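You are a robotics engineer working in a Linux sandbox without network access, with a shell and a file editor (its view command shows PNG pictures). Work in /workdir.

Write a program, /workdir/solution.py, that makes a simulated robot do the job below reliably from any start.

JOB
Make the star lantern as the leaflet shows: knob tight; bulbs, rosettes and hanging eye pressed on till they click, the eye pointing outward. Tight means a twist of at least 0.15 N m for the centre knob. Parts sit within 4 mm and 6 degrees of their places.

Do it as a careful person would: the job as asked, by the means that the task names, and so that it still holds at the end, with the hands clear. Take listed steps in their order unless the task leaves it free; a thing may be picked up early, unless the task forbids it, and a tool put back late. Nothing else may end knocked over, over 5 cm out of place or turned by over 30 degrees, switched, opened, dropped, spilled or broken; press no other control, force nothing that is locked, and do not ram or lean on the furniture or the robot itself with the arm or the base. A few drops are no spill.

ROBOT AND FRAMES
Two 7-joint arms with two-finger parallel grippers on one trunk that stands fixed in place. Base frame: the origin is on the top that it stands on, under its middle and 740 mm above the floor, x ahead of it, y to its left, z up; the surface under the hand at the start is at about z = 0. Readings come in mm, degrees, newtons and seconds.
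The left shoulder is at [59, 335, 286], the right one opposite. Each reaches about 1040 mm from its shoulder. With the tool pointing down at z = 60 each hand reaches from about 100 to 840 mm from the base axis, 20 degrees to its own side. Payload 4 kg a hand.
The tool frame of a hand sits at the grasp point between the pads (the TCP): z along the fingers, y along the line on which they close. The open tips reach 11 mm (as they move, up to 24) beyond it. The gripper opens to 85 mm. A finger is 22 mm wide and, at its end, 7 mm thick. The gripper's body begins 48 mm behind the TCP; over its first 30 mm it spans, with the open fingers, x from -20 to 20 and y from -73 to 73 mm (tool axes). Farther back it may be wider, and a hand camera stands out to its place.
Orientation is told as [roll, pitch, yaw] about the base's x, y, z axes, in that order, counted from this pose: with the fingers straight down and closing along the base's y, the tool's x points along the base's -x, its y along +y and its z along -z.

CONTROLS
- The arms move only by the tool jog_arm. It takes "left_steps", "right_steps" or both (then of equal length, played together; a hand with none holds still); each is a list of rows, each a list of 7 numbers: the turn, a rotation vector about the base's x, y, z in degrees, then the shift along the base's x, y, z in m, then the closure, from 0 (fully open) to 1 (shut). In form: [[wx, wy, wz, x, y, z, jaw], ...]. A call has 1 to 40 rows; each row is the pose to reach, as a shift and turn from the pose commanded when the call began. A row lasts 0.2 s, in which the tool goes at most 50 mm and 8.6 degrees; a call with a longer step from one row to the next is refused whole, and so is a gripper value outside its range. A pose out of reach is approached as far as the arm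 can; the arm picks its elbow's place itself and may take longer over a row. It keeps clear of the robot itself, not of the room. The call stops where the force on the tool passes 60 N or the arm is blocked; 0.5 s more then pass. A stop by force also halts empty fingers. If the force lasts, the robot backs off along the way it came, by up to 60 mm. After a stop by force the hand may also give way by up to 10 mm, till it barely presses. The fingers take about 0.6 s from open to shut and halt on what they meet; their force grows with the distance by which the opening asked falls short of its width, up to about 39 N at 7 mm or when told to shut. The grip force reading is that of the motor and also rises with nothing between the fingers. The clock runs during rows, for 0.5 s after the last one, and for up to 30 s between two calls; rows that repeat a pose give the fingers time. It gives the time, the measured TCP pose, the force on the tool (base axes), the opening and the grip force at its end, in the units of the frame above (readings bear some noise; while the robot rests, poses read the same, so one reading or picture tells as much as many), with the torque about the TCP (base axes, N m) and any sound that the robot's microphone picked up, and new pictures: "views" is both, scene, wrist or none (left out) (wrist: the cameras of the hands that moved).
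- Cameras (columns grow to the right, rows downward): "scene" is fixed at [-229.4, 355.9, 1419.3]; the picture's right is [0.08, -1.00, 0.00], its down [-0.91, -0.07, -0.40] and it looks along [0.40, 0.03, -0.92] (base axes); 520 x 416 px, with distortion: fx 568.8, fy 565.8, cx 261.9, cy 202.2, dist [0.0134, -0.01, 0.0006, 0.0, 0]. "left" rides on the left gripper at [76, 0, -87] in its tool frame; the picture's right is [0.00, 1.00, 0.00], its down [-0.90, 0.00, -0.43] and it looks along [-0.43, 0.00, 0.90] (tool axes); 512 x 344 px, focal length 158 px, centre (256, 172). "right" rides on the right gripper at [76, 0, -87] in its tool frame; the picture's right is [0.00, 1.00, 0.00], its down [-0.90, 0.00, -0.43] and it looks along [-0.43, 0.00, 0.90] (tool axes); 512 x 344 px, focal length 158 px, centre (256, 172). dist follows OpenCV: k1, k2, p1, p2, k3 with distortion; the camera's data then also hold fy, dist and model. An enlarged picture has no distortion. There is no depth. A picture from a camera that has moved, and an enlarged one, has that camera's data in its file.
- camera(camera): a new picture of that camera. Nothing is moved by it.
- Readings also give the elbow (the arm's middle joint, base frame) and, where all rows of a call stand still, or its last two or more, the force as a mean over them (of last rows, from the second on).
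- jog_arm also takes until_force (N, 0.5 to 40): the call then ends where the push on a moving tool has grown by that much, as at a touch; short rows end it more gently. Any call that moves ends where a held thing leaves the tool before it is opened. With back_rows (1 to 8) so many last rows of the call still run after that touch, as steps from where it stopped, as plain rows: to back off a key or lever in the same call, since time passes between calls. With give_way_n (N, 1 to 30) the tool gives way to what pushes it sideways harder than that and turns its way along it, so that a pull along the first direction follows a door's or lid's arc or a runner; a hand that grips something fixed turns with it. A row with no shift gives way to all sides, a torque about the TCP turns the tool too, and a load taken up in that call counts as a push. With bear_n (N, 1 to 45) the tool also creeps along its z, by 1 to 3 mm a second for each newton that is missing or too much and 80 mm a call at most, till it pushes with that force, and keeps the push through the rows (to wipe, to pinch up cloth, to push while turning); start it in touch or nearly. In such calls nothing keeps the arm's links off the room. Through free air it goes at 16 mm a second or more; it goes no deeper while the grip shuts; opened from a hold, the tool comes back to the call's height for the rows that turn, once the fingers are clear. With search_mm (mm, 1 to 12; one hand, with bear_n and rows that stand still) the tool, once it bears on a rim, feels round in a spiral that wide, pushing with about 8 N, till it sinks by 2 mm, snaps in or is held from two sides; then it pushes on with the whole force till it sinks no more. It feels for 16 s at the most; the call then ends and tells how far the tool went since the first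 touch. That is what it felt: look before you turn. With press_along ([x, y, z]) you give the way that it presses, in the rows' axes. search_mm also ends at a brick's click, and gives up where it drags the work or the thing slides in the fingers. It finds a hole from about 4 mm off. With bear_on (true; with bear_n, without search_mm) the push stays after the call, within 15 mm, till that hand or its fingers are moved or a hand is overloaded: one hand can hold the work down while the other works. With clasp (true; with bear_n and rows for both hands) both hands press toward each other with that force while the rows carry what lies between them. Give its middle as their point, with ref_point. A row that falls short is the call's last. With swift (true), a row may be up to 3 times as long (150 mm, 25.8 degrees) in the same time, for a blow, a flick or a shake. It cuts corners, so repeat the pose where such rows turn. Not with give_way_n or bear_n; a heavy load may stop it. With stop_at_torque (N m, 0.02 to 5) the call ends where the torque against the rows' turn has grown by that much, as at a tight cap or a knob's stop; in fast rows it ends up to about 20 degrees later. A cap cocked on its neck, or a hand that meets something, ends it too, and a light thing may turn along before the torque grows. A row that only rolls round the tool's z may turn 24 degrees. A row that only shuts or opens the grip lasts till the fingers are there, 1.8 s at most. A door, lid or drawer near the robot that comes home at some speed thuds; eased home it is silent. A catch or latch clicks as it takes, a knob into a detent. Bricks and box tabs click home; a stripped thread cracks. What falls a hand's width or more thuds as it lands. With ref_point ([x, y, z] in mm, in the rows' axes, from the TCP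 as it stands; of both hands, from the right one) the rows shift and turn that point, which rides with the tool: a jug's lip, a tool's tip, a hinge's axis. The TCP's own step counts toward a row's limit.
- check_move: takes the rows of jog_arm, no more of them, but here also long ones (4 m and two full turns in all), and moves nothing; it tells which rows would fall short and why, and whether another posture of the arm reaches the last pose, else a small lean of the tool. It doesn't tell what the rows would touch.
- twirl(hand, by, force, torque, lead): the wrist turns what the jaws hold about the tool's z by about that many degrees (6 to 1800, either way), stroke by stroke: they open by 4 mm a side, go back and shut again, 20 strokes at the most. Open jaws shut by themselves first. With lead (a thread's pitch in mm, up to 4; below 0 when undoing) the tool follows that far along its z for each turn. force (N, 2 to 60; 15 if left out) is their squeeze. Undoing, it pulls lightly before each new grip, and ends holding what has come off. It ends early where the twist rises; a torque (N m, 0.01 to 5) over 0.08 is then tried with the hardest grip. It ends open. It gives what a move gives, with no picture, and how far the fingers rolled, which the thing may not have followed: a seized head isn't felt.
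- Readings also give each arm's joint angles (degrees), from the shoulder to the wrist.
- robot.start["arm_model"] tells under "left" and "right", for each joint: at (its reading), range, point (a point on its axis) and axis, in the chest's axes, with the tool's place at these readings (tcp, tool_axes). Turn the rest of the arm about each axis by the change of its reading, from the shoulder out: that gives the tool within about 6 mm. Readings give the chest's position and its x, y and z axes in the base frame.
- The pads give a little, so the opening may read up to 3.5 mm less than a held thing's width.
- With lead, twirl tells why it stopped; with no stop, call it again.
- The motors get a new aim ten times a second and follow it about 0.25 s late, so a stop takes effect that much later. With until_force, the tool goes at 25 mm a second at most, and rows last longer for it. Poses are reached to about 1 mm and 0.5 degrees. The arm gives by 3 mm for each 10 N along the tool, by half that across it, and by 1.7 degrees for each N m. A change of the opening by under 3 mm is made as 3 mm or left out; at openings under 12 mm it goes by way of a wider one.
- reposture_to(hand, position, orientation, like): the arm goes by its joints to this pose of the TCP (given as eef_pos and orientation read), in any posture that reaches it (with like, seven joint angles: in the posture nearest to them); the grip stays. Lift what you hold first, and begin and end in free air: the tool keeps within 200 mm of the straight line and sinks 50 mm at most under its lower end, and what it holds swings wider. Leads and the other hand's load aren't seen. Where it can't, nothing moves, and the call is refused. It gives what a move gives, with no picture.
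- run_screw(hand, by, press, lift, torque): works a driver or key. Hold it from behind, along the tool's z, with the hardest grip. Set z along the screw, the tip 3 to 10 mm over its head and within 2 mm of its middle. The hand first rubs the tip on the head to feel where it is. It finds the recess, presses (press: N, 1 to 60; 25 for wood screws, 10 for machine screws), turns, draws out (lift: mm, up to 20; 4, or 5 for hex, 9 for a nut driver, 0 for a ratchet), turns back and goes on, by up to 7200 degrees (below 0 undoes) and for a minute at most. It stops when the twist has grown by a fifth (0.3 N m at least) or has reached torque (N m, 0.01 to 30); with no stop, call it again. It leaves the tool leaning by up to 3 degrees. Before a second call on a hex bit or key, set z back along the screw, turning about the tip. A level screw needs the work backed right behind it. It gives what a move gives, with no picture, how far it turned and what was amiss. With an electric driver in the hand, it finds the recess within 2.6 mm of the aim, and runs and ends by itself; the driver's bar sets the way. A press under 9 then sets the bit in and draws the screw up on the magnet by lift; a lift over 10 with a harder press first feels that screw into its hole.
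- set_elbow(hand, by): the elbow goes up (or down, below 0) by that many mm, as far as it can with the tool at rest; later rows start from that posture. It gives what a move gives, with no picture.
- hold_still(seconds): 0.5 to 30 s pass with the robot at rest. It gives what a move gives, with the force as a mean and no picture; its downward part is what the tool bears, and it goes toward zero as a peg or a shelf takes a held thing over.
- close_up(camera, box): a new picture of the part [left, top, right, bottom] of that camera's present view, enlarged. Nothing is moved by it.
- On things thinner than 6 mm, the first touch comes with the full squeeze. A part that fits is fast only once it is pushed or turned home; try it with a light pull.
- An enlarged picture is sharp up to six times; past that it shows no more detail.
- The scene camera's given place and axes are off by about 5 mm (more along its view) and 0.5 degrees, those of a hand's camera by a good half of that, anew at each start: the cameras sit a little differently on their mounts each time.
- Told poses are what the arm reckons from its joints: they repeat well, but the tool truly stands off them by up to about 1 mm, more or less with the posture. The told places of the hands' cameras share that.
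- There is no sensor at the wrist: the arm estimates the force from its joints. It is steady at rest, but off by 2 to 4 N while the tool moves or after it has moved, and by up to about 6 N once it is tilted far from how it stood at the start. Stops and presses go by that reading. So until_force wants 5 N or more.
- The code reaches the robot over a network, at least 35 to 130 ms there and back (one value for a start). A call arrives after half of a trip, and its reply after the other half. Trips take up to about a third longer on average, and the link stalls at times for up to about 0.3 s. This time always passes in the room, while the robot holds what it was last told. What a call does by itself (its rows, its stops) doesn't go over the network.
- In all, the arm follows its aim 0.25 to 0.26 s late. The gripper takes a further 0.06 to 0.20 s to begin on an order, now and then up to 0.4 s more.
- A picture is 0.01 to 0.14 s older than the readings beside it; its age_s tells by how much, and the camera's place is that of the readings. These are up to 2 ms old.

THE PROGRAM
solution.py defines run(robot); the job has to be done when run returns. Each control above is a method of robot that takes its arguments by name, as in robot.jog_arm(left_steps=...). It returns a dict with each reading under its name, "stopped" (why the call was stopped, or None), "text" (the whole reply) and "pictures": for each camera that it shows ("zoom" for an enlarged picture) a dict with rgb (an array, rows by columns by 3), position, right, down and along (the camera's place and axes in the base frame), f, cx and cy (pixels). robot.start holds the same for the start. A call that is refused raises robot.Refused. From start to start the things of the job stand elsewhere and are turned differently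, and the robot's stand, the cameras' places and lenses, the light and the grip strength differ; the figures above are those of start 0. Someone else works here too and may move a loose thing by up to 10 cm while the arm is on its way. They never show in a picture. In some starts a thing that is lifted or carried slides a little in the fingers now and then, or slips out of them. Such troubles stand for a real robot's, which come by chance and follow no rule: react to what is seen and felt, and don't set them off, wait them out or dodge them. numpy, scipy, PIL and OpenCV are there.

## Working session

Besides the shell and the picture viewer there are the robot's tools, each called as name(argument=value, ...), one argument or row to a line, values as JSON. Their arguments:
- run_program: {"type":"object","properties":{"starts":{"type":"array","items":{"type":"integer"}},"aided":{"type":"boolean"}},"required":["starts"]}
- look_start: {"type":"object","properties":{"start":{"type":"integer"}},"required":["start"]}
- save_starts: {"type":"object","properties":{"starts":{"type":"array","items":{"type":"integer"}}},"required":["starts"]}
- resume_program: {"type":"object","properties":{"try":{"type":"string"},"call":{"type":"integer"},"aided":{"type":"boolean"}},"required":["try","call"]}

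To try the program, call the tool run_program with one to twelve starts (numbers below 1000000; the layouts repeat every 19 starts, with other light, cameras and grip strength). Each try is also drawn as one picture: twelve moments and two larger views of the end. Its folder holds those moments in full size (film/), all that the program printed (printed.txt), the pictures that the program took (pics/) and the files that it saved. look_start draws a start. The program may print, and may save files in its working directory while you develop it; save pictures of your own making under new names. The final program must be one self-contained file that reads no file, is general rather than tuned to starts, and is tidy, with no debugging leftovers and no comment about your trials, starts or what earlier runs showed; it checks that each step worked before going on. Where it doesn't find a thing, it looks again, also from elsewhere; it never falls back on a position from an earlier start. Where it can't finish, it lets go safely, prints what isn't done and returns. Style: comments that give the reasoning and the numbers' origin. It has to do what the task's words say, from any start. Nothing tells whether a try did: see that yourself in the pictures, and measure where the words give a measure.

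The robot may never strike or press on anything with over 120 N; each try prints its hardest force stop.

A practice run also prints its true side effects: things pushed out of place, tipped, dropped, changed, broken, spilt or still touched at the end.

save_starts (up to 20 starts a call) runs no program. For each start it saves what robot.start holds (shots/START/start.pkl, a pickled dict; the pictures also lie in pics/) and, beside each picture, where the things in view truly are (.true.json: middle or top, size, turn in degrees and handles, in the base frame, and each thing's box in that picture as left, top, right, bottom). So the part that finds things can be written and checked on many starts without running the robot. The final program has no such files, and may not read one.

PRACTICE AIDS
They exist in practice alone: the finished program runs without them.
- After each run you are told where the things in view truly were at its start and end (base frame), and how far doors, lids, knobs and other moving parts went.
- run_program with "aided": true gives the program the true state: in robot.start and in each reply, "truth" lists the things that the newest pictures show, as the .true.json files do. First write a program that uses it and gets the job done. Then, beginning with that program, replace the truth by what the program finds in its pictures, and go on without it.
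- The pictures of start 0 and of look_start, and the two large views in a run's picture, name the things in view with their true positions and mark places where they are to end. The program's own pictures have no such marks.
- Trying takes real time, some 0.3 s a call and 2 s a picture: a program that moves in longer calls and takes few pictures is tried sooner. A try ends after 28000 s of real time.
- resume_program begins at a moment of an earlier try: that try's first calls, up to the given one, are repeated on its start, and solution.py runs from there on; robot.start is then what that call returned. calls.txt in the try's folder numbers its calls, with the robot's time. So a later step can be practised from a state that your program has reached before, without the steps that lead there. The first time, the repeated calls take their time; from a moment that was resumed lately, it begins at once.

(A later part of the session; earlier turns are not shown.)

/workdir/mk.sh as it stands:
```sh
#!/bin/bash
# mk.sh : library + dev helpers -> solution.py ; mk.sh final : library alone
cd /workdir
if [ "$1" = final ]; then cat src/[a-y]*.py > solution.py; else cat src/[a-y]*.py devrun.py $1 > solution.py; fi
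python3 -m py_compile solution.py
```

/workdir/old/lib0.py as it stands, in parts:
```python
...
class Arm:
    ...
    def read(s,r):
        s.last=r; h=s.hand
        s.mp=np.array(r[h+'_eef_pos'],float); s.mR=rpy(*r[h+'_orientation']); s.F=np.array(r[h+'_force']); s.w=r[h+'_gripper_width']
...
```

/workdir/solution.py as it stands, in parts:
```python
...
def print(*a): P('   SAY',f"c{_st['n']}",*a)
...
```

```bash
cd /workdir; for s in $(seq 146 157); do echo -n "$s: "; grep -E "RESULT|DROP|plan|SAY|CENTRE" runs/027_start$s/log.txt | sed -E 's/ *DROP.*/|D/; s/ *plan [0-9.]+ [a-z]+ ([A-Za-z0-9]+).*/\1/; s/ *SAY c[0-9]+ eye: it slipped in the fingers//; s/ *SAY c[0-9]+ eye: (.*)/(\1)/; s/ *CENTRE.*/slide/; s/RESCUE/R/; s/direct/d/' | tr '\n' ' ' | sed 's/  */ /g'; echo " snaps $(grep -c 'heard: snap' runs/027_start$s/log.txt)"; done
```

```text
146: (the arm couldn't reach) d |D R0 d |D R3 R1 d |D R0 slide R0 RELAY0 d |D R1 R1 d RESULT ok 4  snaps 1
147: d |D R0 d |D R0 d |D R0 d |D R0 d RESULT ok 4  snaps 1
148: d |D R0 d (the fingers didn't get hold of it) d |D R1 slide R1 (the fingers didn't get hold of it) R1 (the fingers didn't get hold of it) R1 (the fingers didn't get hold of it) R1 R0 RELAY1 slide RELAY0 d |D R3 R1 d |D R2 R1 d RESULT ok 4  snaps 1
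149: d |D R0 d |D R0 d |D RELAY1 slide RELAY1 d |D R0 (the arm couldn't reach) RELAY0 d RESULT ok 4  snaps 1
150: d |D R0 d |D R1 slide R1 R0 d |D R0 d |D R0 slide R0 R0 R0 d RESULT ok 4  snaps 1
151: d |D R0 d (the fingers didn't get hold of it) d |D R1 d |D R0 d |D R2 R2 R1 d RESULT ok 4  snaps 1
152: d |D R0 d |D R3 R1 d (the fingers didn't get hold of it) d |D R2 R1 R1 d |D R1 slide R1 R0 R0 d RESULT ok 4  snaps 1
153: d |D R0 d |D R0 d |D R0 d |D R2 R1 d RESULT ok 4  snaps 1
154: d |D R0 d |D R0 R0 d |D R1 (the fingers didn't get hold of it) R1 (the fingers didn't get hold of it) R1 (the fingers didn't get hold of it) R1 (the fingers didn't get hold of it) R1 (the fingers didn't get hold of it) R1 (the fingers didn't get hold of it) R1 (the fingers didn't get hold of it) R1 (the fingers didn't get hold of it) R1 (the fingers didn't get hold of it) R1 (the fingers didn't get hold of it) R1 (the fingers didn't get hold of it) R1 (the fingers didn't get hold of it) R1 (the fingers didn't get hold of it)  snaps 0
155: RELAY1 d |D R3 R1 d |D R0 d |D R0 slide R0 d |D R0 slide R0 R1 d RESULT ok 4  snaps 1
156: d |D R0 d |D RELAY1 d |D R0 d |D RELAY0 slide RELAY1 d RESULT ok 4  snaps 1
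157: RELAY1 d |D R1 slide R1 R1 R0 RELAY0 (the fingers didn't get hold of it) d |D d |D R0 d |D R1 slide R0 (the fingers didn't get hold of it) R0 (the fingers didn't get hold of it) R0 R0 d RESULT ok 4  snaps 1
```

```bash
cd /workdir && grep -v REPOS runs/027_start154/log.txt | awk '/DROP/{n++} n>=3' | grep -E "plan|ANYWAY|touch|slide|SAY|END" | sed 's/  */ /g' | cut -c1-150 | head -24; tail -2 runs/027_start154/log.txt | cut -c1-150
```

```text
 SAY c337 eye: it slipped in the fingers
 p0356 ANYWAY 1.50 [ 523.9 -118.9 7.1] [ 525.4 -118.4 11.8] tilt 90 head 108 low 0.3
 plan 23.41 left RESCUE1 [ 389.6 -392.7] tilt 20 | lean 46 str 0.05 intr 1.50 | lean 25 str 0.01 intr 0.00
 c375 t680 jog_a {'until_force': 8} F [2.2, 1.6, 2.3] Mz -0.14 w 51.5 0.2 row 3 (left hand): touch 
 SAY c376 eye: the fingers didn't get hold of it
 p0392 ANYWAY 1.46 [ 524.5 -119.8 7.1] [ 525.7 -118.7 11.4] tilt 89 head 108 low -0.2
 plan 26.76 left RESCUE1 [295.3 108.8] tilt 20 | lean 45 str 0.07 intr 1.61 | lean 25 str 0.00 intr 0.00
 c398 t725 jog_a {'until_force': 8} F [2.4, 2.3, 0.1] Mz -0.19 w 51.3 0.1 row 6 (left hand): touch 
 c399 t726 jog_a {'until_force': 8} F [2.4, 1.8, 1.0] Mz -0.15 w 51.3 0.1 row 3 (left hand): touch 
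 SAY c400 eye: the fingers didn't get hold of it
 p0415 ANYWAY 1.47 [ 524.5 -119.9 7.1] [ 525.8 -118.6 11.3] tilt 89 head 108 low -0.3
 plan 42.38 right RESCUE1 [290.4 112.7] tilt 20 | lean 45 str 2.09 intr 1.63 | lean 25 str 0.08 intr 0.30
 c425 t780 jog_a {'until_force': 8} F [-0.7, -2.2, -2.6] Mz -0.05 w 52.0 0.1 row 5 (right hand): touch 
 c426 t781 jog_a {'until_force': 8} F [-0.8, -1.8, -1.7] Mz 0.0 w 52.0 0.1 row 3 (right hand): touch 
 SAY c427 eye: the fingers didn't get hold of it
 p0442 ANYWAY 1.50 [ 523.4 -119.2 7.1] [ 525.4 -118.2 11.7] tilt 89 head 108 low 0.1
 plan 39.36 right RESCUE1 [ 381.5 -412. ] tilt 20 | lean 46 str 2.13 intr 1.51 | lean 25 str 0.00 intr 0.00
 c449 t832 jog_a {'until_force': 8} F [-0.9, -2.5, -1.1] Mz 0.15 w 52.0 0.0 row 6 (right hand): touch 
 c450 t834 jog_a {'until_force': 8} F [-0.4, -2.5, 0.4] Mz 0.12 w 52.0 0.2 row 3 (right hand): touch 
 SAY c451 eye: the fingers didn't get hold of it
 p0465 ANYWAY 1.50 [ 524.1 -119.5 7.1] [ 525.2 -118.2 11.7] tilt 89 head 108 low 0.1
 plan 43.39 left RESCUE1 [ 389.6 -392.7] tilt 20 | lean 46 str 0.05 intr 1.50 | lean 25 str 0.01 intr 0.00
 c483 t895 jog_a {'until_force': 8} F [2.3, 1.3, 0.9] Mz 0.0 w 51.3 0.0 row 6 (left hand): touch 
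 c484 t896 jog_a {'until_force': 8} F [2.0, 1.8, 1.3] Mz -0.03 w 51.5 0.2 row 3 (left hand): touch 
   SAY c702 eye: the fingers didn't get hold of it
END 0 c702 t1330 frame [338.9 -90.3] -0.1 cpu 141 elbow 315.1
```

```bash
cd /workdir && for s in 148 151 152; do grep -v REPOS runs/027_start$s/log.txt | grep -m1 -B6 -A4 "didn't get hold" | sed 's/  */ /g' | cut -c1-150; echo; done
```

```text
 p0189 fit_frame True 0.97 [ 1.3 2.8 0.2 0. -0. 0.3] 
 p0190 locate [ 540.1 -200.1] 0.96 [ 541. -200.4]
 short: left hand would fall short: row 18, 19, 20, 21, 22, 23, 24, 25, 26, 27, 28, 29 (row 18: joint 7 at its end (1 is at the shoulder); short by 2.
 p0200 ANYWAY 1.61 [ 541. -200.4 7.1] [ 541.3 -200.5 6.7] tilt 1 head -60 low -0.5
 plan 0.36 right direct | lean 0 str 0.07 intr 0.00 | lean 0 str 0.10 intr 0.00
 p0208 measure_lying 0.00 [0. 0. 0. 0. 0. 0.] 
 SAY c212 eye: the fingers didn't get hold of it
== 0 eye c212 t374 frame [392.6 -36.6] 0.1
 p0219 locate [ 541.3 -200.5] 0.00 [ 519.9 -197.8]
 p0219 locate [ 497.6 -241. ] 0.89 [ 497.8 -242. ]
 p0227 ANYWAY 1.60 [ 497.8 -242. 7.1] [ 498.4 -241.6 6.7] tilt 0 head -55 low -0.5

 short: left hand would fall short: row 25, 26, 27, 28, 29, 30, 31, 32, 33 (row 25: joint 7 at its end (1 is at the shoulder); short by 3.0 mm and 134
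 c187 t321 jog_a {'until_force': 6} F [1.1, 0.0, 3.9] Mz 0.05 w 18.0 23.6 
 p0195 locate [539.9 439.9] 0.98 [540.9 440.6]
 p0204 ANYWAY 1.61 [540.9 440.6 7.1] [540.9 440.6 6.9] tilt 0 head -150 low -0.4
 plan 0.52 left direct | lean 0 str 0.01 intr 0.20 | lean 0 str 0.14 intr 0.00
 p0209 measure_lying 0.00 [ 0. 0. 0. 0. 0. -0.] 
 SAY c213 eye: the fingers didn't get hold of it
== 0 eye c213 t360 frame [392.6 260.2] -0.0
 p0220 locate [540.9 440.6] 0.00 [536.3 432.8]
 p0220 locate [530.6 524.9] 0.90 [529.8 524.6]
 short: left hand would fall short: row 28, 29 (row 28: joint 7 at its end (1 is at the shoulder); short by 0.0 mm and 15.0 degrees; another posture o

 p0286 locate [260.6 -0.7] 0.91 [259.6 -0. ]
 p0294 ANYWAY 1.60 [259.6 -0. 7.1] [259.2 0.4 6.2] tilt 1 head 34 low -1.0
 plan 0.66 left direct | lean 0 str 0.06 intr 0.00 | lean 0 str 0.25 intr 0.00
 short: right hand would fall short: row 20, 21, 22, 23, 24, 25, 26, 27 (row 20: joint 6, 7 at its end (1 is at the shoulder); short by 11.0 mm and 11
 short: left hand would fall short: row 25, 26, 27, 28, 29, 30, 31, 32 (row 25: joint 6, 7 at its end (1 is at the shoulder); short by 5.0 mm and 43.0
 p0313 measure_lying 0.00 [-0. 0. 0. 0. 0. -0.] 
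 SAY c317 eye: the fingers didn't get hold of it
== 0 eye c317 t517 frame [393.1 360.2] 0.1
 p0324 locate [259.2 0.4] 0.00 [267.2 26.7]
 p0324 locate [206.7 -46.1] 0.90 [207.3 -45.8]
 p0332 ANYWAY 1.61 [207.3 -45.8 7.1] [207.8 -45.4 7.3] tilt 0 head 34 low 0.1
```

```bash
cd /workdir && ./mk.sh final && cp -r src old/src_v7 && wc solution.py && awk 'length>120{print FILENAME": "FNR": "length}' solution.py; python3 - <<'E'
import ast,re,collections
s=open('/workdir/solution.py').read(); t=ast.parse(s)
words=collections.Counter(re.findall(r'[A-Za-z_]\w*',s))
names=set()
for n in ast.walk(t):
    if isinstance(n,(ast.FunctionDef,ast.ClassDef)): names.add(n.name)
    if isinstance(n,ast.Name) and isinstance(n.ctx,ast.Store): names.add(n.id)
    if isinstance(n,ast.Attribute) and isinstance(n.ctx,ast.Store): names.add(n.attr)
    if isinstance(n,ast.arg): names.add(n.arg)
    if isinstance(n,ast.alias): names.add(n.asname or n.name)
print([n for n in names if words[n]<2])
for f in ast.walk(t):
    if isinstance(f,ast.FunctionDef):
        st={n.id for n in ast.walk(f) if isinstance(n,ast.Name) and isinstance(n.ctx,ast.Store)}|{a.arg for a in f.args.args}
        ld={n.id for n in ast.walk(f) if isinstance(n,ast.Name) and isinstance(n.ctx,ast.Load)}
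        if st-ld-{'_','self'}: print(f.name,st-ld-{'_','self'})
print(re.findall(r'\n\n\n\n+',s).__len__(), 'open(' in s, 'truth' in s)
E
grep -n -E "^\s*$" -A0 solution.py | awk -F: '{if($1==p+1)c++; else c=1; if(c>2)print "3 blanks at",$1; p=$1}'
```

```text
  2012  12555 102218 solution.py
['run']
1 True False
3 blanks at 220
```

```bash
cd /workdir && sed -n 214,224p solution.py | cut -c1-80; python3 - <<'E'
import glob
fs=sorted(glob.glob('/workdir/src/[a-y]*.py'))
for f in fs:
    s=open(f).read().rstrip('\n')+('\n' if f==fs[-1] else '\n\n\n'); open(f,'w').write(s)
E
./mk.sh final; grep -n -E "^\s*$" solution.py | awk -F: '{if($1==p+1)c++; else c=1; if(c>2)print "3 blanks at",$1; p=$1}'; grep -n "open(" solution.py | grep -v is_open; md5sum solution.py; cp solution.py old/final_v7.py
```

```text
    body = [(0, 0, -82, 40), (0, 0, -115, 42), (-42, 0, -105, 23), (81, 0, -98, 
            (52, 30, -160, 26), (52, -30, -160, 26), *[(0, 0, z, 48) for z in ra
    return np.array([(x, side * y, *rest) for x, y, *rest in finger for side in 
                    + [(*ball, 12) for ball in body], float)



# ------------------------------------------------------------------------------
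# Pictures
# ------------------------------------------------------------------------------

3 blanks at 220
3 blanks at 573
70177758ab6ff11373e8390a9c2675be  solution.py
```

run_program(
  starts=[1000,1001,1002,1003,1004,1005,1006,1007,1008,1009,1010,1011],
)

```text
start 1000: the program ran to its end; ended at 1794 s after 1170 calls; force stops 0; side effects: none; picture: runs/028_start1000/film.png
truly, at the start (base frame, mm): yellow star point middle [218.0, 212.0, 11.0], turned 155.0 degrees; red star point middle [635.0, 271.0, 11.0], turned -35.0 degrees; green star point middle [501.0, 366.0, 11.0], turned -84.0 degrees; green star point middle [401.0, 206.0, 11.0], turned -98.0 degrees; red star point middle [367.0, 352.0, 11.0], turned -102.0 degrees; centre flower middle [606.0, -348.0, 7.0], turned 97.0 degrees; fairy bulb middle [410.0, -324.0, 9.0], turned -58.0 degrees; fairy bulb middle [396.0, -375.0, 9.0], turned -41.0 degrees; fairy bulb middle [465.0, -331.0, 9.0], turned -24.0 degrees; fairy bulb middle [592.0, -454.0, 9.0], turned 29.0 degrees; fairy bulb middle [359.0, -245.0, 9.0], turned 65.0 degrees; white rosette middle [223.0, -249.0, 11.0], turned -70.0 degrees; white rosette middle [409.0, -431.0, 11.0], turned 169.0 degrees; white rosette middle [230.0, -408.0, 11.0], turned 156.0 degrees; white rosette middle [555.0, -236.0, 11.0], turned -30.0 degrees; white rosette middle [459.0, -261.0, 11.0], turned 76.0 degrees
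truly, at the end (base frame, mm): yellow star point middle [472.0, -34.0, 18.0], turned 0.0 degrees; red star point middle [415.0, -109.0, 18.0], turned -73.0 degrees; green star point middle [328.0, 16.0, 18.0], turned 143.0 degrees; green star point middle [325.0, -78.0, 18.0], turned -146.0 degrees; red star point middle [419.0, 43.0, 18.0], turned 70.0 degrees; centre flower middle [391.0, -33.0, 23.0], turned 125.0 degrees; fairy bulb middle [452.0, -34.0, 26.0], turned -20.0 degrees; fairy bulb middle [409.0, -90.0, 26.0], turned -31.0 degrees; fairy bulb middle [412.0, 24.0, 26.0], turned 70.0 degrees; fairy bulb middle [344.0, 4.0, 26.0], turned -128.0 degrees; fairy bulb middle [342.0, -66.0, 26.0], turned -17.0 degrees; white rosette middle [343.0, -170.0, 19.0], turned -61.0 degrees; white rosette middle [512.0, 50.0, 19.0], turned -77.0 degrees; white rosette middle [246.0, -28.0, 19.0], turned 94.0 degrees; white rosette middle [507.0, -122.0, 19.0], turned -174.0 degrees; white rosette middle [351.0, 107.0, 19.0], turned 124.0 degrees
bulb: it slipped in the fingers

start 1001: the program ran to its end; ended at 1519 s after 1078 calls; force stops 0; side effects: none; picture: runs/028_start1001/film.png
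truly, at the start (base frame, mm): yellow star point middle [242.0, 213.0, 11.0], turned -107.0 degrees; red star point middle [510.0, 217.0, 11.0], turned -79.0 degrees; green star point middle [504.0, 378.0, 11.0], turned -98.0 degrees; green star point middle [379.0, 199.0, 11.0], turned -82.0 degrees; red star point middle [398.0, 356.0, 11.0], turned -84.0 degrees; centre flower middle [592.0, -258.0, 7.0], turned -74.0 degrees; fairy bulb middle [194.0, -215.0, 9.0], turned 100.0 degrees; fairy bulb middle [267.0, -232.0, 9.0], turned 148.0 degrees; fairy bulb middle [260.0, -284.0, 9.0], turned 93.0 degrees; fairy bulb middle [516.0, -260.0, 9.0], turned 107.0 degrees; fairy bulb middle [258.0, -463.0, 9.0], turned 80.0 degrees; white rosette middle [409.0, -408.0, 11.0], turned 63.0 degrees; white rosette middle [557.0, -410.0, 11.0], turned -35.0 degrees; white rosette middle [736.0, -329.0, 11.0], turned 31.0 degrees; white rosette middle [392.0, -254.0, 11.0], turned -164.0 degrees; white rosette middle [395.0, -484.0, 11.0], turned -154.0 degrees
truly, at the end (base frame, mm): yellow star point middle [474.0, -42.0, 18.0], turned -1.0 degrees; red star point middle [419.0, 34.0, 18.0], turned 72.0 degrees; green star point middle [328.0, -89.0, 18.0], turned -144.0 degrees; green star point middle [329.0, 5.0, 18.0], turned 144.0 degrees; red star point middle [418.0, -118.0, 18.0], turned -72.0 degrees; centre flower middle [393.0, -42.0, 23.0], turned 90.0 degrees; fairy bulb middle [345.0, -77.0, 26.0], turned 166.0 degrees; fairy bulb middle [412.0, -99.0, 26.0], turned -73.0 degrees; fairy bulb middle [412.0, 15.0, 26.0], turned -66.0 degrees; fairy bulb middle [453.0, -42.0, 26.0], turned -139.0 degrees; fairy bulb middle [345.0, -7.0, 26.0], turned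 146.0 degrees; white rosette middle [512.0, -128.0, 19.0], turned 130.0 degrees; white rosette middle [348.0, -181.0, 19.0], turned 10.0 degrees; white rosette middle [247.0, -42.0, 19.0], turned -150.0 degrees; white rosette middle [348.0, 97.0, 19.0], turned -113.0 degrees; white rosette middle [511.0, 44.0, 19.0], turned -28.0 degrees
red point: it has been moved

start 1002: the program ran to its end; ended at 1633 s after 1122 calls; force stops 0; side effects: none; picture: runs/028_start1002/film.png
truly, at the start (base frame, mm): yellow star point middle [161.0, 205.0, 11.0], turned -81.0 degrees; red star point middle [480.0, 185.0, 11.0], turned 99.0 degrees; green star point middle [451.0, 342.0, 11.0], turned -140.0 degrees; green star point middle [295.0, 154.0, 11.0], turned -78.0 degrees; red star point middle [264.0, 300.0, 11.0], turned -93.0 degrees; centre flower middle [510.0, -359.0, 7.0], turned -80.0 degrees; fairy bulb middle [377.0, -475.0, 9.0], turned 74.0 degrees; fairy bulb middle [263.0, -268.0, 9.0], turned -179.0 degrees; fairy bulb middle [201.0, -453.0, 9.0], turned 93.0 degrees; fairy bulb middle [147.0, -296.0, 9.0], turned -69.0 degrees; fairy bulb middle [477.0, -469.0, 9.0], turned 32.0 degrees; white rosette middle [373.0, -296.0, 11.0], turned -11.0 degrees; white rosette middle [359.0, -400.0, 11.0], turned 104.0 degrees; white rosette middle [562.0, -478.0, 11.0], turned -131.0 degrees; white rosette middle [484.0, -528.0, 11.0], turned 123.0 degrees; white rosette middle [653.0, -381.0, 11.0], turned 83.0 degrees
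truly, at the end (base frame, mm): yellow star point middle [417.0, -99.0, 18.0], turned -2.0 degrees; red star point middle [360.0, -173.0, 18.0], turned -72.0 degrees; green star point middle [271.0, -143.0, 18.0], turned -144.0 degrees; green star point middle [272.0, -48.0, 18.0], turned 144.0 degrees; red star point middle [362.0, -20.0, 18.0], turned 71.0 degrees; centre flower middle [336.0, -96.0, 23.0], turned 20.0 degrees; fairy bulb middle [396.0, -98.0, 26.0], turned 3.0 degrees; fairy bulb middle [287.0, -131.0, 26.0], turned 111.0 degrees; fairy bulb middle [356.0, -40.0, 26.0], turned 130.0 degrees; fairy bulb middle [288.0, -60.0, 26.0], turned -15.0 degrees; fairy bulb middle [353.0, -154.0, 26.0], turned 72.0 degrees; white rosette middle [294.0, 43.0, 19.0], turned 47.0 degrees; white rosette middle [456.0, -13.0, 19.0], turned 158.0 degrees; white rosette middle [288.0, -234.0, 19.0], turned 151.0 degrees; white rosette middle [452.0, -185.0, 19.0], turned 176.0 degrees; white rosette middle [190.0, -93.0, 19.0], turned -145.0 degrees

start 1003: the program ran to its end; ended at 1715 s after 1135 calls; force stops 0; side effects: none; picture: runs/028_start1003/film.png
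truly, at the start (base frame, mm): yellow star point middle [284.0, 196.0, 11.0], turned -89.0 degrees; red star point middle [536.0, 226.0, 11.0], turned -80.0 degrees; green star point middle [460.0, 344.0, 11.0], turned -90.0 degrees; green star point middle [414.0, 212.0, 11.0], turned -91.0 degrees; red star point middle [304.0, 354.0, 11.0], turned -74.0 degrees; centre flower middle [630.0, -466.0, 7.0], turned -105.0 degrees; fairy bulb middle [147.0, -219.0, 9.0], turned 46.0 degrees; fairy bulb middle [276.0, -231.0, 9.0], turned -71.0 degrees; fairy bulb middle [633.0, -362.0, 9.0], turned -29.0 degrees; fairy bulb middle [201.0, -310.0, 9.0], turned -1.0 degrees; fairy bulb middle [274.0, -353.0, 9.0], turned 129.0 degrees; white rosette middle [196.0, -379.0, 11.0], turned -48.0 degrees; white rosette middle [494.0, -295.0, 11.0], turned 125.0 degrees; white rosette middle [389.0, -372.0, 11.0], turned -28.0 degrees; white rosette middle [696.0, -334.0, 11.0], turned 166.0 degrees; white rosette middle [410.0, -246.0, 11.0], turned -139.0 degrees
truly, at the end (base frame, mm): yellow star point middle [445.0, -59.0, 18.0], turned -4.0 degrees; red star point middle [387.0, -132.0, 18.0], turned -74.0 degrees; green star point middle [302.0, -4.0, 18.0], turned 142.0 degrees; green star point middle [298.0, -98.0, 18.0], turned -146.0 degrees; red star point middle [393.0, 21.0, 18.0], turned 69.0 degrees; centre flower middle [365.0, -54.0, 23.0], turned -97.0 degrees; fairy bulb middle [381.0, -112.0, 26.0], turned 30.0 degrees; fairy bulb middle [315.0, -87.0, 26.0], turned 64.0 degrees; fairy bulb middle [318.0, -16.0, 26.0], turned -38.0 degrees; fairy bulb middle [425.0, -57.0, 26.0], turned -54.0 degrees; fairy bulb middle [386.0, 2.0, 26.0], turned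 40.0 degrees; white rosette middle [219.0, -47.0, 19.0], turned -170.0 degrees; white rosette middle [479.0, -145.0, 19.0], turned 145.0 degrees; white rosette middle [487.0, 26.0, 19.0], turned 24.0 degrees; white rosette middle [313.0, -190.0, 19.0], turned -78.0 degrees; white rosette middle [326.0, 87.0, 19.0], turned -93.0 degrees

start 1004: the program ran to its end; ended at 1662 s after 1172 calls; force stops 0; side effects: none; picture: runs/028_start1004/film.png
truly, at the start (base frame, mm): yellow star point middle [274.0, 180.0, 11.0], turned -164.0 degrees; red star point middle [512.0, 206.0, 11.0], turned -88.0 degrees; green star point middle [628.0, 347.0, 11.0], turned -102.0 degrees; green star point middle [413.0, 207.0, 11.0], turned -93.0 degrees; red star point middle [404.0, 366.0, 11.0], turned -141.0 degrees; centre flower middle [450.0, -257.0, 7.0], turned -122.0 degrees; fairy bulb middle [149.0, -149.0, 9.0], turned 4.0 degrees; fairy bulb middle [235.0, -252.0, 9.0], turned -58.0 degrees; fairy bulb middle [560.0, -339.0, 9.0], turned -99.0 degrees; fairy bulb middle [527.0, -464.0, 9.0], turned 141.0 degrees; fairy bulb middle [418.0, -343.0, 9.0], turned 71.0 degrees; white rosette middle [537.0, -277.0, 11.0], turned -10.0 degrees; white rosette middle [416.0, -406.0, 11.0], turned 49.0 degrees; white rosette middle [153.0, -258.0, 11.0], turned 152.0 degrees; white rosette middle [193.0, -79.0, 11.0], turned -158.0 degrees; white rosette middle [583.0, -414.0, 11.0], turned -77.0 degrees
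truly, at the end (base frame, mm): yellow star point middle [469.0, -38.0, 18.0], turned -2.0 degrees; red star point middle [417.0, 41.0, 19.0], turned 70.0 degrees; green star point middle [322.0, -79.0, 18.0], turned -146.0 degrees; red star point middle [411.0, -112.0, 18.0], turned -74.0 degrees; fairy bulb middle [339.0, -68.0, 26.0], turned 60.0 degrees; white rosette middle [504.0, -124.0, 19.0], turned -21.0 degrees; white rosette middle [510.0, 47.0, 19.0], turned 158.0 degrees; white rosette middle [243.0, -29.0, 19.0], turned 153.0 degrees; white rosette middle [339.0, -171.0, 19.0], turned -136.0 degrees; hanging eye middle [566.0, -41.0, 16.0], turned -92.0 degrees; green cake cup middle [270.0, -555.0, 19.0], turned -90.0 degrees; steaming rack middle [300.0, -694.0, 12.0], turned -90.0 degrees; purple cake cup middle [350.0, -552.0, 19.0], turned 4.0 degrees; green cake cup middle [430.0, -558.0, 19.0], turned 98.0 degrees; spacer tube middle [265.0, -840.0, 16.0], turned -90.0 degrees; steaming rack middle [498.0, -694.0, 12.0], turned -90.0 degrees
bulb: the arm couldn't reach
rosette: the arm couldn't reach
rosette: it slipped in the fingers

start 1005: the program ran to its end; ended at 1627 s after 1147 calls; force stops 0; side effects: none; picture: runs/028_start1005/film.png
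truly, at the start (base frame, mm): yellow star point middle [164.0, 185.0, 11.0], turned -157.0 degrees; red star point middle [520.0, 207.0, 11.0], turned -90.0 degrees; green star point middle [486.0, 365.0, 11.0], turned 89.0 degrees; green star point middle [363.0, 208.0, 11.0], turned -102.0 degrees; red star point middle [364.0, 364.0, 11.0], turned 42.0 degrees; centre flower middle [565.0, -275.0, 7.0], turned -90.0 degrees; fairy bulb middle [417.0, -358.0, 9.0], turned -152.0 degrees; fairy bulb middle [556.0, -412.0, 9.0], turned 99.0 degrees; fairy bulb middle [240.0, -470.0, 9.0], turned -14.0 degrees; fairy bulb middle [419.0, -307.0, 9.0], turned -153.0 degrees; fairy bulb middle [199.0, -170.0, 9.0], turned -49.0 degrees; white rosette middle [628.0, -393.0, 11.0], turned -130.0 degrees; white rosette middle [267.0, -249.0, 11.0], turned 81.0 degrees; white rosette middle [420.0, -246.0, 11.0], turned 32.0 degrees; white rosette middle [462.0, -454.0, 11.0], turned 110.0 degrees; white rosette middle [171.0, -331.0, 11.0], turned 115.0 degrees
truly, at the end (base frame, mm): yellow star point middle [474.0, -34.0, 18.0], turned -3.0 degrees; red star point middle [421.0, 45.0, 18.0], turned 70.0 degrees; green star point middle [330.0, 20.0, 18.0], turned 143.0 degrees; green star point middle [326.0, -75.0, 18.0], turned -146.0 degrees; red star point middle [414.0, -108.0, 18.0], turned -75.0 degrees; centre flower middle [393.0, -30.0, 23.0], turned 14.0 degrees; fairy bulb middle [409.0, -88.0, 26.0], turned -74.0 degrees; fairy bulb middle [453.0, -33.0, 26.0], turned -40.0 degrees; fairy bulb middle [414.0, 26.0, 26.0], turned -34.0 degrees; fairy bulb middle [346.0, 7.0, 26.0], turned 45.0 degrees; white rosette middle [354.0, 110.0, 19.0],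 turned -71.0 degrees; white rosette middle [342.0, -167.0, 19.0], turned 77.0 degrees; white rosette middle [507.0, -121.0, 19.0], turned 83.0 degrees; white rosette middle [515.0, 50.0, 19.0], turned 157.0 degrees; white rosette middle [247.0, -24.0, 19.0], turned 98.0 degrees; centre knob middle [393.0, -30.0, 39.0], turned 168.0 degrees
green point: it has been moved

start 1006: the program ran to its end; ended at 1357 s after 1000 calls; force stops 0; side effects: none; picture: runs/028_start1006/film.png
truly, at the start (base frame, mm): yellow star point middle [148.0, 597.0, 11.0], turned 157.0 degrees; red star point middle [616.0, 619.0, 11.0], turned 95.0 degrees; green star point middle [476.0, 630.0, 11.0], turned -124.0 degrees; green star point middle [398.0, 482.0, 11.0], turned 162.0 degrees; red star point middle [316.0, 650.0, 11.0], turned -90.0 degrees; centre flower middle [642.0, -157.0, 7.0], turned 162.0 degrees; fairy bulb middle [452.0, -42.0, 9.0], turned -145.0 degrees; fairy bulb middle [641.0, 56.0, 9.0], turned 21.0 degrees; fairy bulb middle [474.0, -146.0, 9.0], turned 172.0 degrees; fairy bulb middle [402.0, 33.0, 9.0], turned 11.0 degrees; white rosette middle [574.0, -47.0, 11.0], turned 52.0 degrees; white rosette middle [264.0, -113.0, 11.0], turned -91.0 degrees; white rosette middle [468.0, 52.0, 11.0], turned -165.0 degrees; white rosette middle [584.0, 23.0, 11.0], turned -170.0 degrees; centre knob middle [217.0, -173.0, 10.0], turned -10.0 degrees; bamboo frame middle [407.0, 260.0, 20.0], turned -90.0 degrees
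truly, at the end (base frame, mm): yellow star point middle [474.0, 259.0, 18.0], turned 0.0 degrees; red star point middle [418.0, 182.0, 18.0], turned -72.0 degrees; green star point middle [328.0, 211.0, 18.0], turned -143.0 degrees; green star point middle [328.0, 306.0, 18.0], turned 144.0 degrees; red star point middle [418.0, 335.0, 18.0], turned 72.0 degrees; centre flower middle [393.0, 258.0, 23.0], turned -163.0 degrees; fairy bulb middle [345.0, 223.0, 26.0], turned -25.0 degrees; fairy bulb middle [453.0, 259.0, 26.0], turned -119.0 degrees; fairy bulb middle [344.0, 294.0, 26.0], turned -96.0 degrees; fairy bulb middle [411.0, 315.0, 26.0], turned 178.0 degrees; fairy bulb middle [412.0, 201.0, 26.0], turned -73.0 degrees; white rosette middle [348.0, 397.0, 19.0], turned 27.0 degrees; white rosette middle [348.0, 119.0, 19.0], turned -82.0 degrees; white rosette middle [247.0, 258.0, 19.0], turned 28.0 degrees; white rosette middle [511.0, 344.0, 19.0], turned -128.0 degrees; centre knob middle [393.0, 258.0, 39.0], turned 7.0 degrees
bulb: it has been moved

start 1007: the program ran to its end; ended at 1627 s after 1138 calls; force stops 0; side effects: none; picture: runs/028_start1007/film.png
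truly, at the start (base frame, mm): yellow star point middle [160.0, 596.0, 11.0], turned 123.0 degrees; red star point middle [568.0, 645.0, 11.0], turned -14.0 degrees; green star point middle [462.0, 764.0, 11.0], turned -10.0 degrees; green star point middle [385.0, 603.0, 11.0], turned -57.0 degrees; red star point middle [256.0, 752.0, 11.0], turned 161.0 degrees; centre flower middle [584.0, 117.0, 7.0], turned -88.0 degrees; fairy bulb middle [370.0, -64.0, 9.0], turned 78.0 degrees; fairy bulb middle [510.0, 167.0, 9.0], turned 125.0 degrees; fairy bulb middle [201.0, 178.0, 9.0], turned -122.0 degrees; fairy bulb middle [619.0, -81.0, 9.0], turned 15.0 degrees; white rosette middle [663.0, -23.0, 11.0], turned 117.0 degrees; white rosette middle [702.0, 42.0, 11.0], turned -178.0 degrees; white rosette middle [149.0, -5.0, 11.0], turned 4.0 degrees; white rosette middle [431.0, -31.0, 11.0], turned 28.0 degrees; white rosette middle [504.0, 77.0, 11.0], turned -70.0 degrees; centre knob middle [486.0, -37.0, 10.0], turned 175.0 degrees
truly, at the end (base frame, mm): yellow star point middle [467.0, 361.0, 18.0], turned -1.0 degrees; green star point middle [320.0, 316.0, 18.0], turned -144.0 degrees; green star point middle [323.0, 411.0, 18.0], turned 143.0 degrees; fairy bulb middle [446.0, 361.0, 26.0], turned -103.0 degrees; white rosette middle [338.0, 225.0, 19.0], turned -112.0 degrees; white rosette middle [240.0, 366.0, 19.0], turned -118.0 degrees; white rosette middle [506.0, 445.0, 19.0], turned 79.0 degrees; white rosette middle [502.0, 274.0, 19.0], turned -49.0 degrees; hanging eye middle [563.0, 358.0, 16.0], turned -90.0 degrees; purple cake cup middle [275.0, -670.0, 19.0], turned 51.0 degrees; purple cake cup middle [350.0, -710.0, 19.0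], turned 98.0 degrees; purple cake cup middle [280.0, -750.0, 19.0], turned -90.0 degrees; steamer pan middle [420.0, -530.0, 67.0], turned -90.0 degrees; spacer tube middle [265.0, -440.0, 16.0], turned -90.0 degrees; bamboo frame middle [398.0, 362.0, 20.0], turned -91.0 degrees
flower: it isn't on its seat

start 1008: the program ran to its end; ended at 1470 s after 1055 calls; force stops 0; side effects: none; picture: runs/028_start1008/film.png
truly, at the start (base frame, mm): yellow star point middle [146.0, 133.0, 11.0], turned -61.0 degrees; red star point middle [660.0, 274.0, 11.0], turned 82.0 degrees; green star point middle [536.0, 346.0, 11.0], turned -78.0 degrees; green star point middle [310.0, 217.0, 11.0], turned -102.0 degrees; red star point middle [374.0, 350.0, 11.0], turned -171.0 degrees; centre flower middle [442.0, -271.0, 7.0], turned 83.0 degrees; fairy bulb middle [164.0, -69.0, 9.0], turned 117.0 degrees; fairy bulb middle [475.0, -375.0, 9.0], turned 91.0 degrees; fairy bulb middle [245.0, -426.0, 9.0], turned 110.0 degrees; fairy bulb middle [131.0, -141.0, 9.0], turned 141.0 degrees; fairy bulb middle [399.0, -354.0, 9.0], turned 177.0 degrees; white rosette middle [183.0, -281.0, 11.0], turned 83.0 degrees; white rosette middle [459.0, -460.0, 11.0], turned -10.0 degrees; white rosette middle [259.0, -278.0, 11.0], turned -92.0 degrees; white rosette middle [609.0, -291.0, 11.0], turned 78.0 degrees; white rosette middle [390.0, -420.0, 11.0], turned -13.0 degrees
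truly, at the end (base frame, mm): yellow star point middle [478.0, -41.0, 18.0], turned -1.0 degrees; red star point middle [422.0, -116.0, 18.0], turned -73.0 degrees; green star point middle [333.0, -86.0, 18.0], turned -144.0 degrees; green star point middle [333.0, 9.0, 18.0], turned 143.0 degrees; red star point middle [424.0, 37.0, 18.0], turned 71.0 degrees; centre flower middle [398.0, -39.0, 23.0], turned -19.0 degrees; fairy bulb middle [349.0, -74.0, 26.0], turned -144.0 degrees; fairy bulb middle [458.0, -40.0, 26.0], turned 163.0 degrees; fairy bulb middle [417.0, 18.0, 26.0], turned 82.0 degrees; fairy bulb middle [349.0, -4.0, 26.0], turned 68.0 degrees; fairy bulb middle [416.0, -97.0, 26.0], turned -74.0 degrees; white rosette middle [252.0, -38.0, 19.0], turned 111.0 degrees; white rosette middle [515.0, -126.0, 19.0], turned 32.0 degrees; white rosette middle [353.0, 100.0, 19.0], turned -62.0 degrees; white rosette middle [352.0, -178.0, 19.0], turned 175.0 degrees; white rosette middle [516.0, 46.0, 19.0], turned 98.0 degrees

start 1009: the program ran to its end; ended at 1774 s after 1180 calls; force stops 0; side effects: none; picture: runs/028_start1009/film.png
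truly, at the start (base frame, mm): yellow star point middle [212.0, 167.0, 11.0], turned -95.0 degrees; red star point middle [470.0, 161.0, 11.0], turned -76.0 degrees; green star point middle [470.0, 322.0, 11.0], turned 0.0 degrees; green star point middle [370.0, 158.0, 11.0], turned -90.0 degrees; red star point middle [330.0, 302.0, 11.0], turned -108.0 degrees; centre flower middle [477.0, -316.0, 7.0], turned -101.0 degrees; fairy bulb middle [381.0, -461.0, 9.0], turned 162.0 degrees; fairy bulb middle [435.0, -412.0, 9.0], turned -115.0 degrees; fairy bulb middle [218.0, -314.0, 9.0], turned 144.0 degrees; fairy bulb middle [531.0, -412.0, 9.0], turned 52.0 degrees; white rosette middle [377.0, -516.0, 11.0], turned -41.0 degrees; white rosette middle [392.0, -307.0, 11.0], turned 152.0 degrees; white rosette middle [154.0, -430.0, 11.0], turned 136.0 degrees; white rosette middle [447.0, -500.0, 11.0], turned 138.0 degrees; white rosette middle [638.0, -440.0, 11.0], turned 39.0 degrees; centre knob middle [147.0, -324.0, 10.0], turned 107.0 degrees
truly, at the end (base frame, mm): yellow star point middle [406.0, -83.0, 18.0], turned -1.0 degrees; red star point middle [352.0, -5.0, 18.0], turned 72.0 degrees; green star point middle [259.0, -126.0, 18.0], turned -146.0 degrees; green star point middle [262.0, -32.0, 18.0], turned 142.0 degrees; red star point middle [349.0, -158.0, 18.0], turned -73.0 degrees; centre flower middle [325.0, -81.0, 23.0], turned -96.0 degrees; fairy bulb middle [343.0, -139.0, 26.0], turned -18.0 degrees; fairy bulb middle [385.0, -83.0, 26.0], turned 85.0 degrees; fairy bulb middle [276.0, -115.0, 26.0], turned 18.0 degrees; fairy bulb middle [345.0, -25.0, 26.0], turned 151.0 degrees; fairy bulb middle [278.0, -45.0, 26.0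], turned -113.0 degrees; white rosette middle [446.0, 2.0, 19.0], turned 20.0 degrees; white rosette middle [284.0, 59.0, 19.0], turned -144.0 degrees; white rosette middle [179.0, -77.0, 19.0], turned 16.0 degrees; white rosette middle [441.0, -170.0, 19.0], turned -173.0 degrees; white rosette middle [277.0, -219.0, 19.0], turned 170.0 degrees
knob: it isn't on its seat

start 1010: the program ran to its end; ended at 1886 s after 1404 calls; force stops 0; side effects: none; picture: runs/028_start1010/film.png
truly, at the start (base frame, mm): yellow star point middle [115.0, 677.0, 11.0], turned 145.0 degrees; red star point middle [495.0, 733.0, 11.0], turned -88.0 degrees; green star point middle [539.0, 893.0, 11.0], turned 29.0 degrees; green star point middle [382.0, 699.0, 11.0], turned -93.0 degrees; red star point middle [326.0, 862.0, 11.0], turned -84.0 degrees; centre flower middle [471.0, 239.0, 7.0], turned -112.0 degrees; fairy bulb middle [192.0, 377.0, 9.0], turned 61.0 degrees; fairy bulb middle [196.0, 267.0, 9.0], turned 126.0 degrees; fairy bulb middle [668.0, 184.0, 9.0], turned 66.0 degrees; fairy bulb middle [273.0, 248.0, 9.0], turned 55.0 degrees; fairy bulb middle [568.0, 90.0, 9.0], turned 75.0 degrees; white rosette middle [273.0, 128.0, 11.0], turned 35.0 degrees; white rosette middle [379.0, 258.0, 11.0], turned 2.0 degrees; white rosette middle [474.0, 24.0, 11.0], turned 107.0 degrees; white rosette middle [410.0, 39.0, 11.0], turned -71.0 degrees; white rosette middle [414.0, 130.0, 11.0], turned 40.0 degrees
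truly, at the end (base frame, mm): yellow star point middle [467.0, 465.0, 18.0], turned 0.0 degrees; red star point middle [411.0, 541.0, 18.0], turned 72.0 degrees; green star point middle [322.0, 417.0, 18.0], turned -143.0 degrees; green star point middle [321.0, 512.0, 18.0], turned 145.0 degrees; red star point middle [411.0, 389.0, 18.0], turned -72.0 degrees; centre flower middle [386.0, 465.0, 23.0], turned -127.0 degrees; fairy bulb middle [405.0, 522.0, 26.0], turned 44.0 degrees; fairy bulb middle [338.0, 430.0, 26.0], turned 5.0 degrees; fairy bulb middle [338.0, 500.0, 26.0], turned -6.0 degrees; fairy bulb middle [446.0, 465.0, 26.0], turned 16.0 degrees; fairy bulb middle [405.0, 408.0, 26.0], turned 122.0 degrees; white rosette middle [341.0, 326.0, 19.0], turned 88.0 degrees; white rosette middle [240.0, 465.0, 19.0], turned 81.0 degrees; white rosette middle [341.0, 604.0, 19.0], turned -165.0 degrees; white rosette middle [504.0, 379.0, 19.0], turned -22.0 degrees; white rosette middle [504.0, 551.0, 19.0], turned -87.0 degrees
rosette: it slipped in the fingers

start 1011: the program ran to its end; ended at 1664 s after 1178 calls; force stops 0; side effects: none; picture: runs/028_start1011/film.png
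truly, at the start (base frame, mm): yellow star point middle [239.0, 222.0, 11.0], turned -79.0 degrees; red star point middle [500.0, 211.0, 11.0], turned -95.0 degrees; green star point middle [626.0, 291.0, 11.0], turned -93.0 degrees; green star point middle [405.0, 214.0, 11.0], turned -90.0 degrees; red star point middle [353.0, 355.0, 11.0], turned -77.0 degrees; centre flower middle [565.0, -275.0, 7.0], turned -90.0 degrees; fairy bulb middle [481.0, -218.0, 9.0], turned -173.0 degrees; fairy bulb middle [503.0, -286.0, 9.0], turned -94.0 degrees; fairy bulb middle [386.0, -492.0, 9.0], turned -131.0 degrees; fairy bulb middle [263.0, -486.0, 9.0], turned 75.0 degrees; fairy bulb middle [672.0, -329.0, 9.0], turned -150.0 degrees; white rosette middle [407.0, -292.0, 11.0], turned 121.0 degrees; white rosette middle [117.0, -237.0, 11.0], turned -80.0 degrees; white rosette middle [172.0, -390.0, 11.0], turned 166.0 degrees; white rosette middle [481.0, -357.0, 11.0], turned 133.0 degrees; white rosette middle [571.0, -461.0, 11.0], turned 40.0 degrees
truly, at the end (base frame, mm): yellow star point middle [474.0, -38.0, 18.0], turned 1.0 degrees; red star point middle [419.0, -115.0, 18.0], turned -71.0 degrees; green star point middle [329.0, -88.0, 18.0], turned -143.0 degrees; green star point middle [328.0, 8.0, 18.0], turned 144.0 degrees; red star point middle [417.0, 38.0, 19.0], turned 73.0 degrees; centre flower middle [393.0, -39.0, 23.0], turned -17.0 degrees; fairy bulb middle [344.0, -5.0, 26.0], turned 145.0 degrees; fairy bulb middle [412.0, -96.0, 26.0], turned 106.0 degrees; fairy bulb middle [453.0, -38.0, 26.0], turned 104.0 degrees; fairy bulb middle [411.0, 18.0, 26.0], turned 10.0 degrees; fairy bulb middle [345.0, -75.0, 26.0], turned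 -49.0 degrees; white rosette middle [513.0, -123.0, 19.0], turned 162.0 degrees; white rosette middle [247.0, -41.0, 19.0], turned -135.0 degrees; white rosette middle [350.0, -179.0, 19.0], turned 15.0 degrees; white rosette middle [510.0, 49.0, 19.0], turned 168.0 degrees; white rosette middle [346.0, 99.0, 19.0], turned 120.0 degrees
bulb: it slipped in the fingers
rosette: it has been moved
```

```bash
cd /workdir; d=runs/028_start1003; ls $d $d/film; ls $d/pics | wc -l; ls $d/pics | tail -4; grep -n -E "twirl" $d/calls.txt | cut -c1-160; sed -n '700,702p' $d/calls.txt | cut -c1-260; cat $d/printed.txt | head -3; cat $d/pics/$(ls $d/pics | grep json | tail -1) | tr -d ' \n' | cut -c1-500; grep -c -i snap runs/028_*/calls.txt
```

```text
runs/028_start1003:
calls.txt
film
film.png
pics
printed.txt
solution.py

runs/028_start1003/film:
00_0s.png
01_47s.png
02_98s.png
03_145s.png
04_239s.png
05_390s.png
06_617s.png
07_804s.png
08_999s.png
09_1180s.png
10_1451s.png
11_1715s.png
350
708_zoom.json
708_zoom.png
719_right.json
719_right.png
657:657 1063.6 s twirl
700 1117.3 s jog_arm
701 1118.3 s jog_arm
702 1119.3 s jog_arm
{"position":[421.3,-2.6,179.8],"right":[0.6823,-0.7311,-0.0046],"down":[-0.659,-0.6175,0.4295],"along":[-0.3169,-0.2899,-0.903],"f":158.0,"cx":256.0,"cy":172.0,"age_s":0.049}
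runs/028_start1000/calls.txt:0
runs/028_start1001/calls.txt:0
runs/028_start1002/calls.txt:0
runs/028_start1003/calls.txt:0
runs/028_start1004/calls.txt:0
runs/028_start1005/calls.txt:0
runs/028_start1006/calls.txt:0
runs/028_start1007/calls.txt:0
runs/028_start1008/calls.txt:0
runs/028_start1009/calls.txt:0
runs/028_start1010/calls.txt:0
runs/028_start1011/calls.txt:0
```

```bash
cd /workdir && ls runs/028_start1003/pics | grep png | sort -n | awk -F_ '$1>560' | sed 's/.png//' | tr '\n' ' '; python3 - <<'E'
import cv2,glob,numpy as np
ims=[]
for s in range(1000,1012):
    f=sorted(glob.glob(f'/workdir/runs/028_start{s}/film/*.png'))[-1]; im=cv2.imread(f)
    if s==1000: print(im.shape)
    im=cv2.resize(im,(400,320),interpolation=cv2.INTER_AREA); cv2.putText(im,str(s),(4,16),0,.6,(0,255,255),2); ims.append(im)
cv2.imwrite('/workdir/v/t.png',np.vstack([np.hstack(ims[i:i+4]) for i in (0,4,8)]))
E
```

```text
565_zoom 577_right 578_zoom 579_zoom 590_zoom 595_zoom 600_left 601_zoom 612_left 613_zoom 630_zoom 635_zoom 641_right 642_zoom 654_right 655_zoom 659_zoom 664_zoom 669_right 670_zoom 679_right 680_zoom 686_right 687_zoom 692_right 693_zoom 697_zoom 702_zoom 707_right 708_zoom 719_right 1003_right 1007_right 1008_zoom 1012_zoom 1017_zoom 1023_right 1024_zoom 1036_right 1037_zoom 1041_zoom 1046_zoom 1051_right 1052_zoom 1064_right 1065_zoom 1069_zoom 1074_zoom 1079_right 1080_zoom 1093_right 1094_zoom 1098_zoom 1103_zoom 1108_right 1109_zoom 1133_left 1134_zoom 1138_zoom 1144_zoom 1149_left 1150_zoom 1165_right 1166_zoom 1170_zoom 1175_zoom 1183_right 1184_zoom (400, 640, 3)
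```

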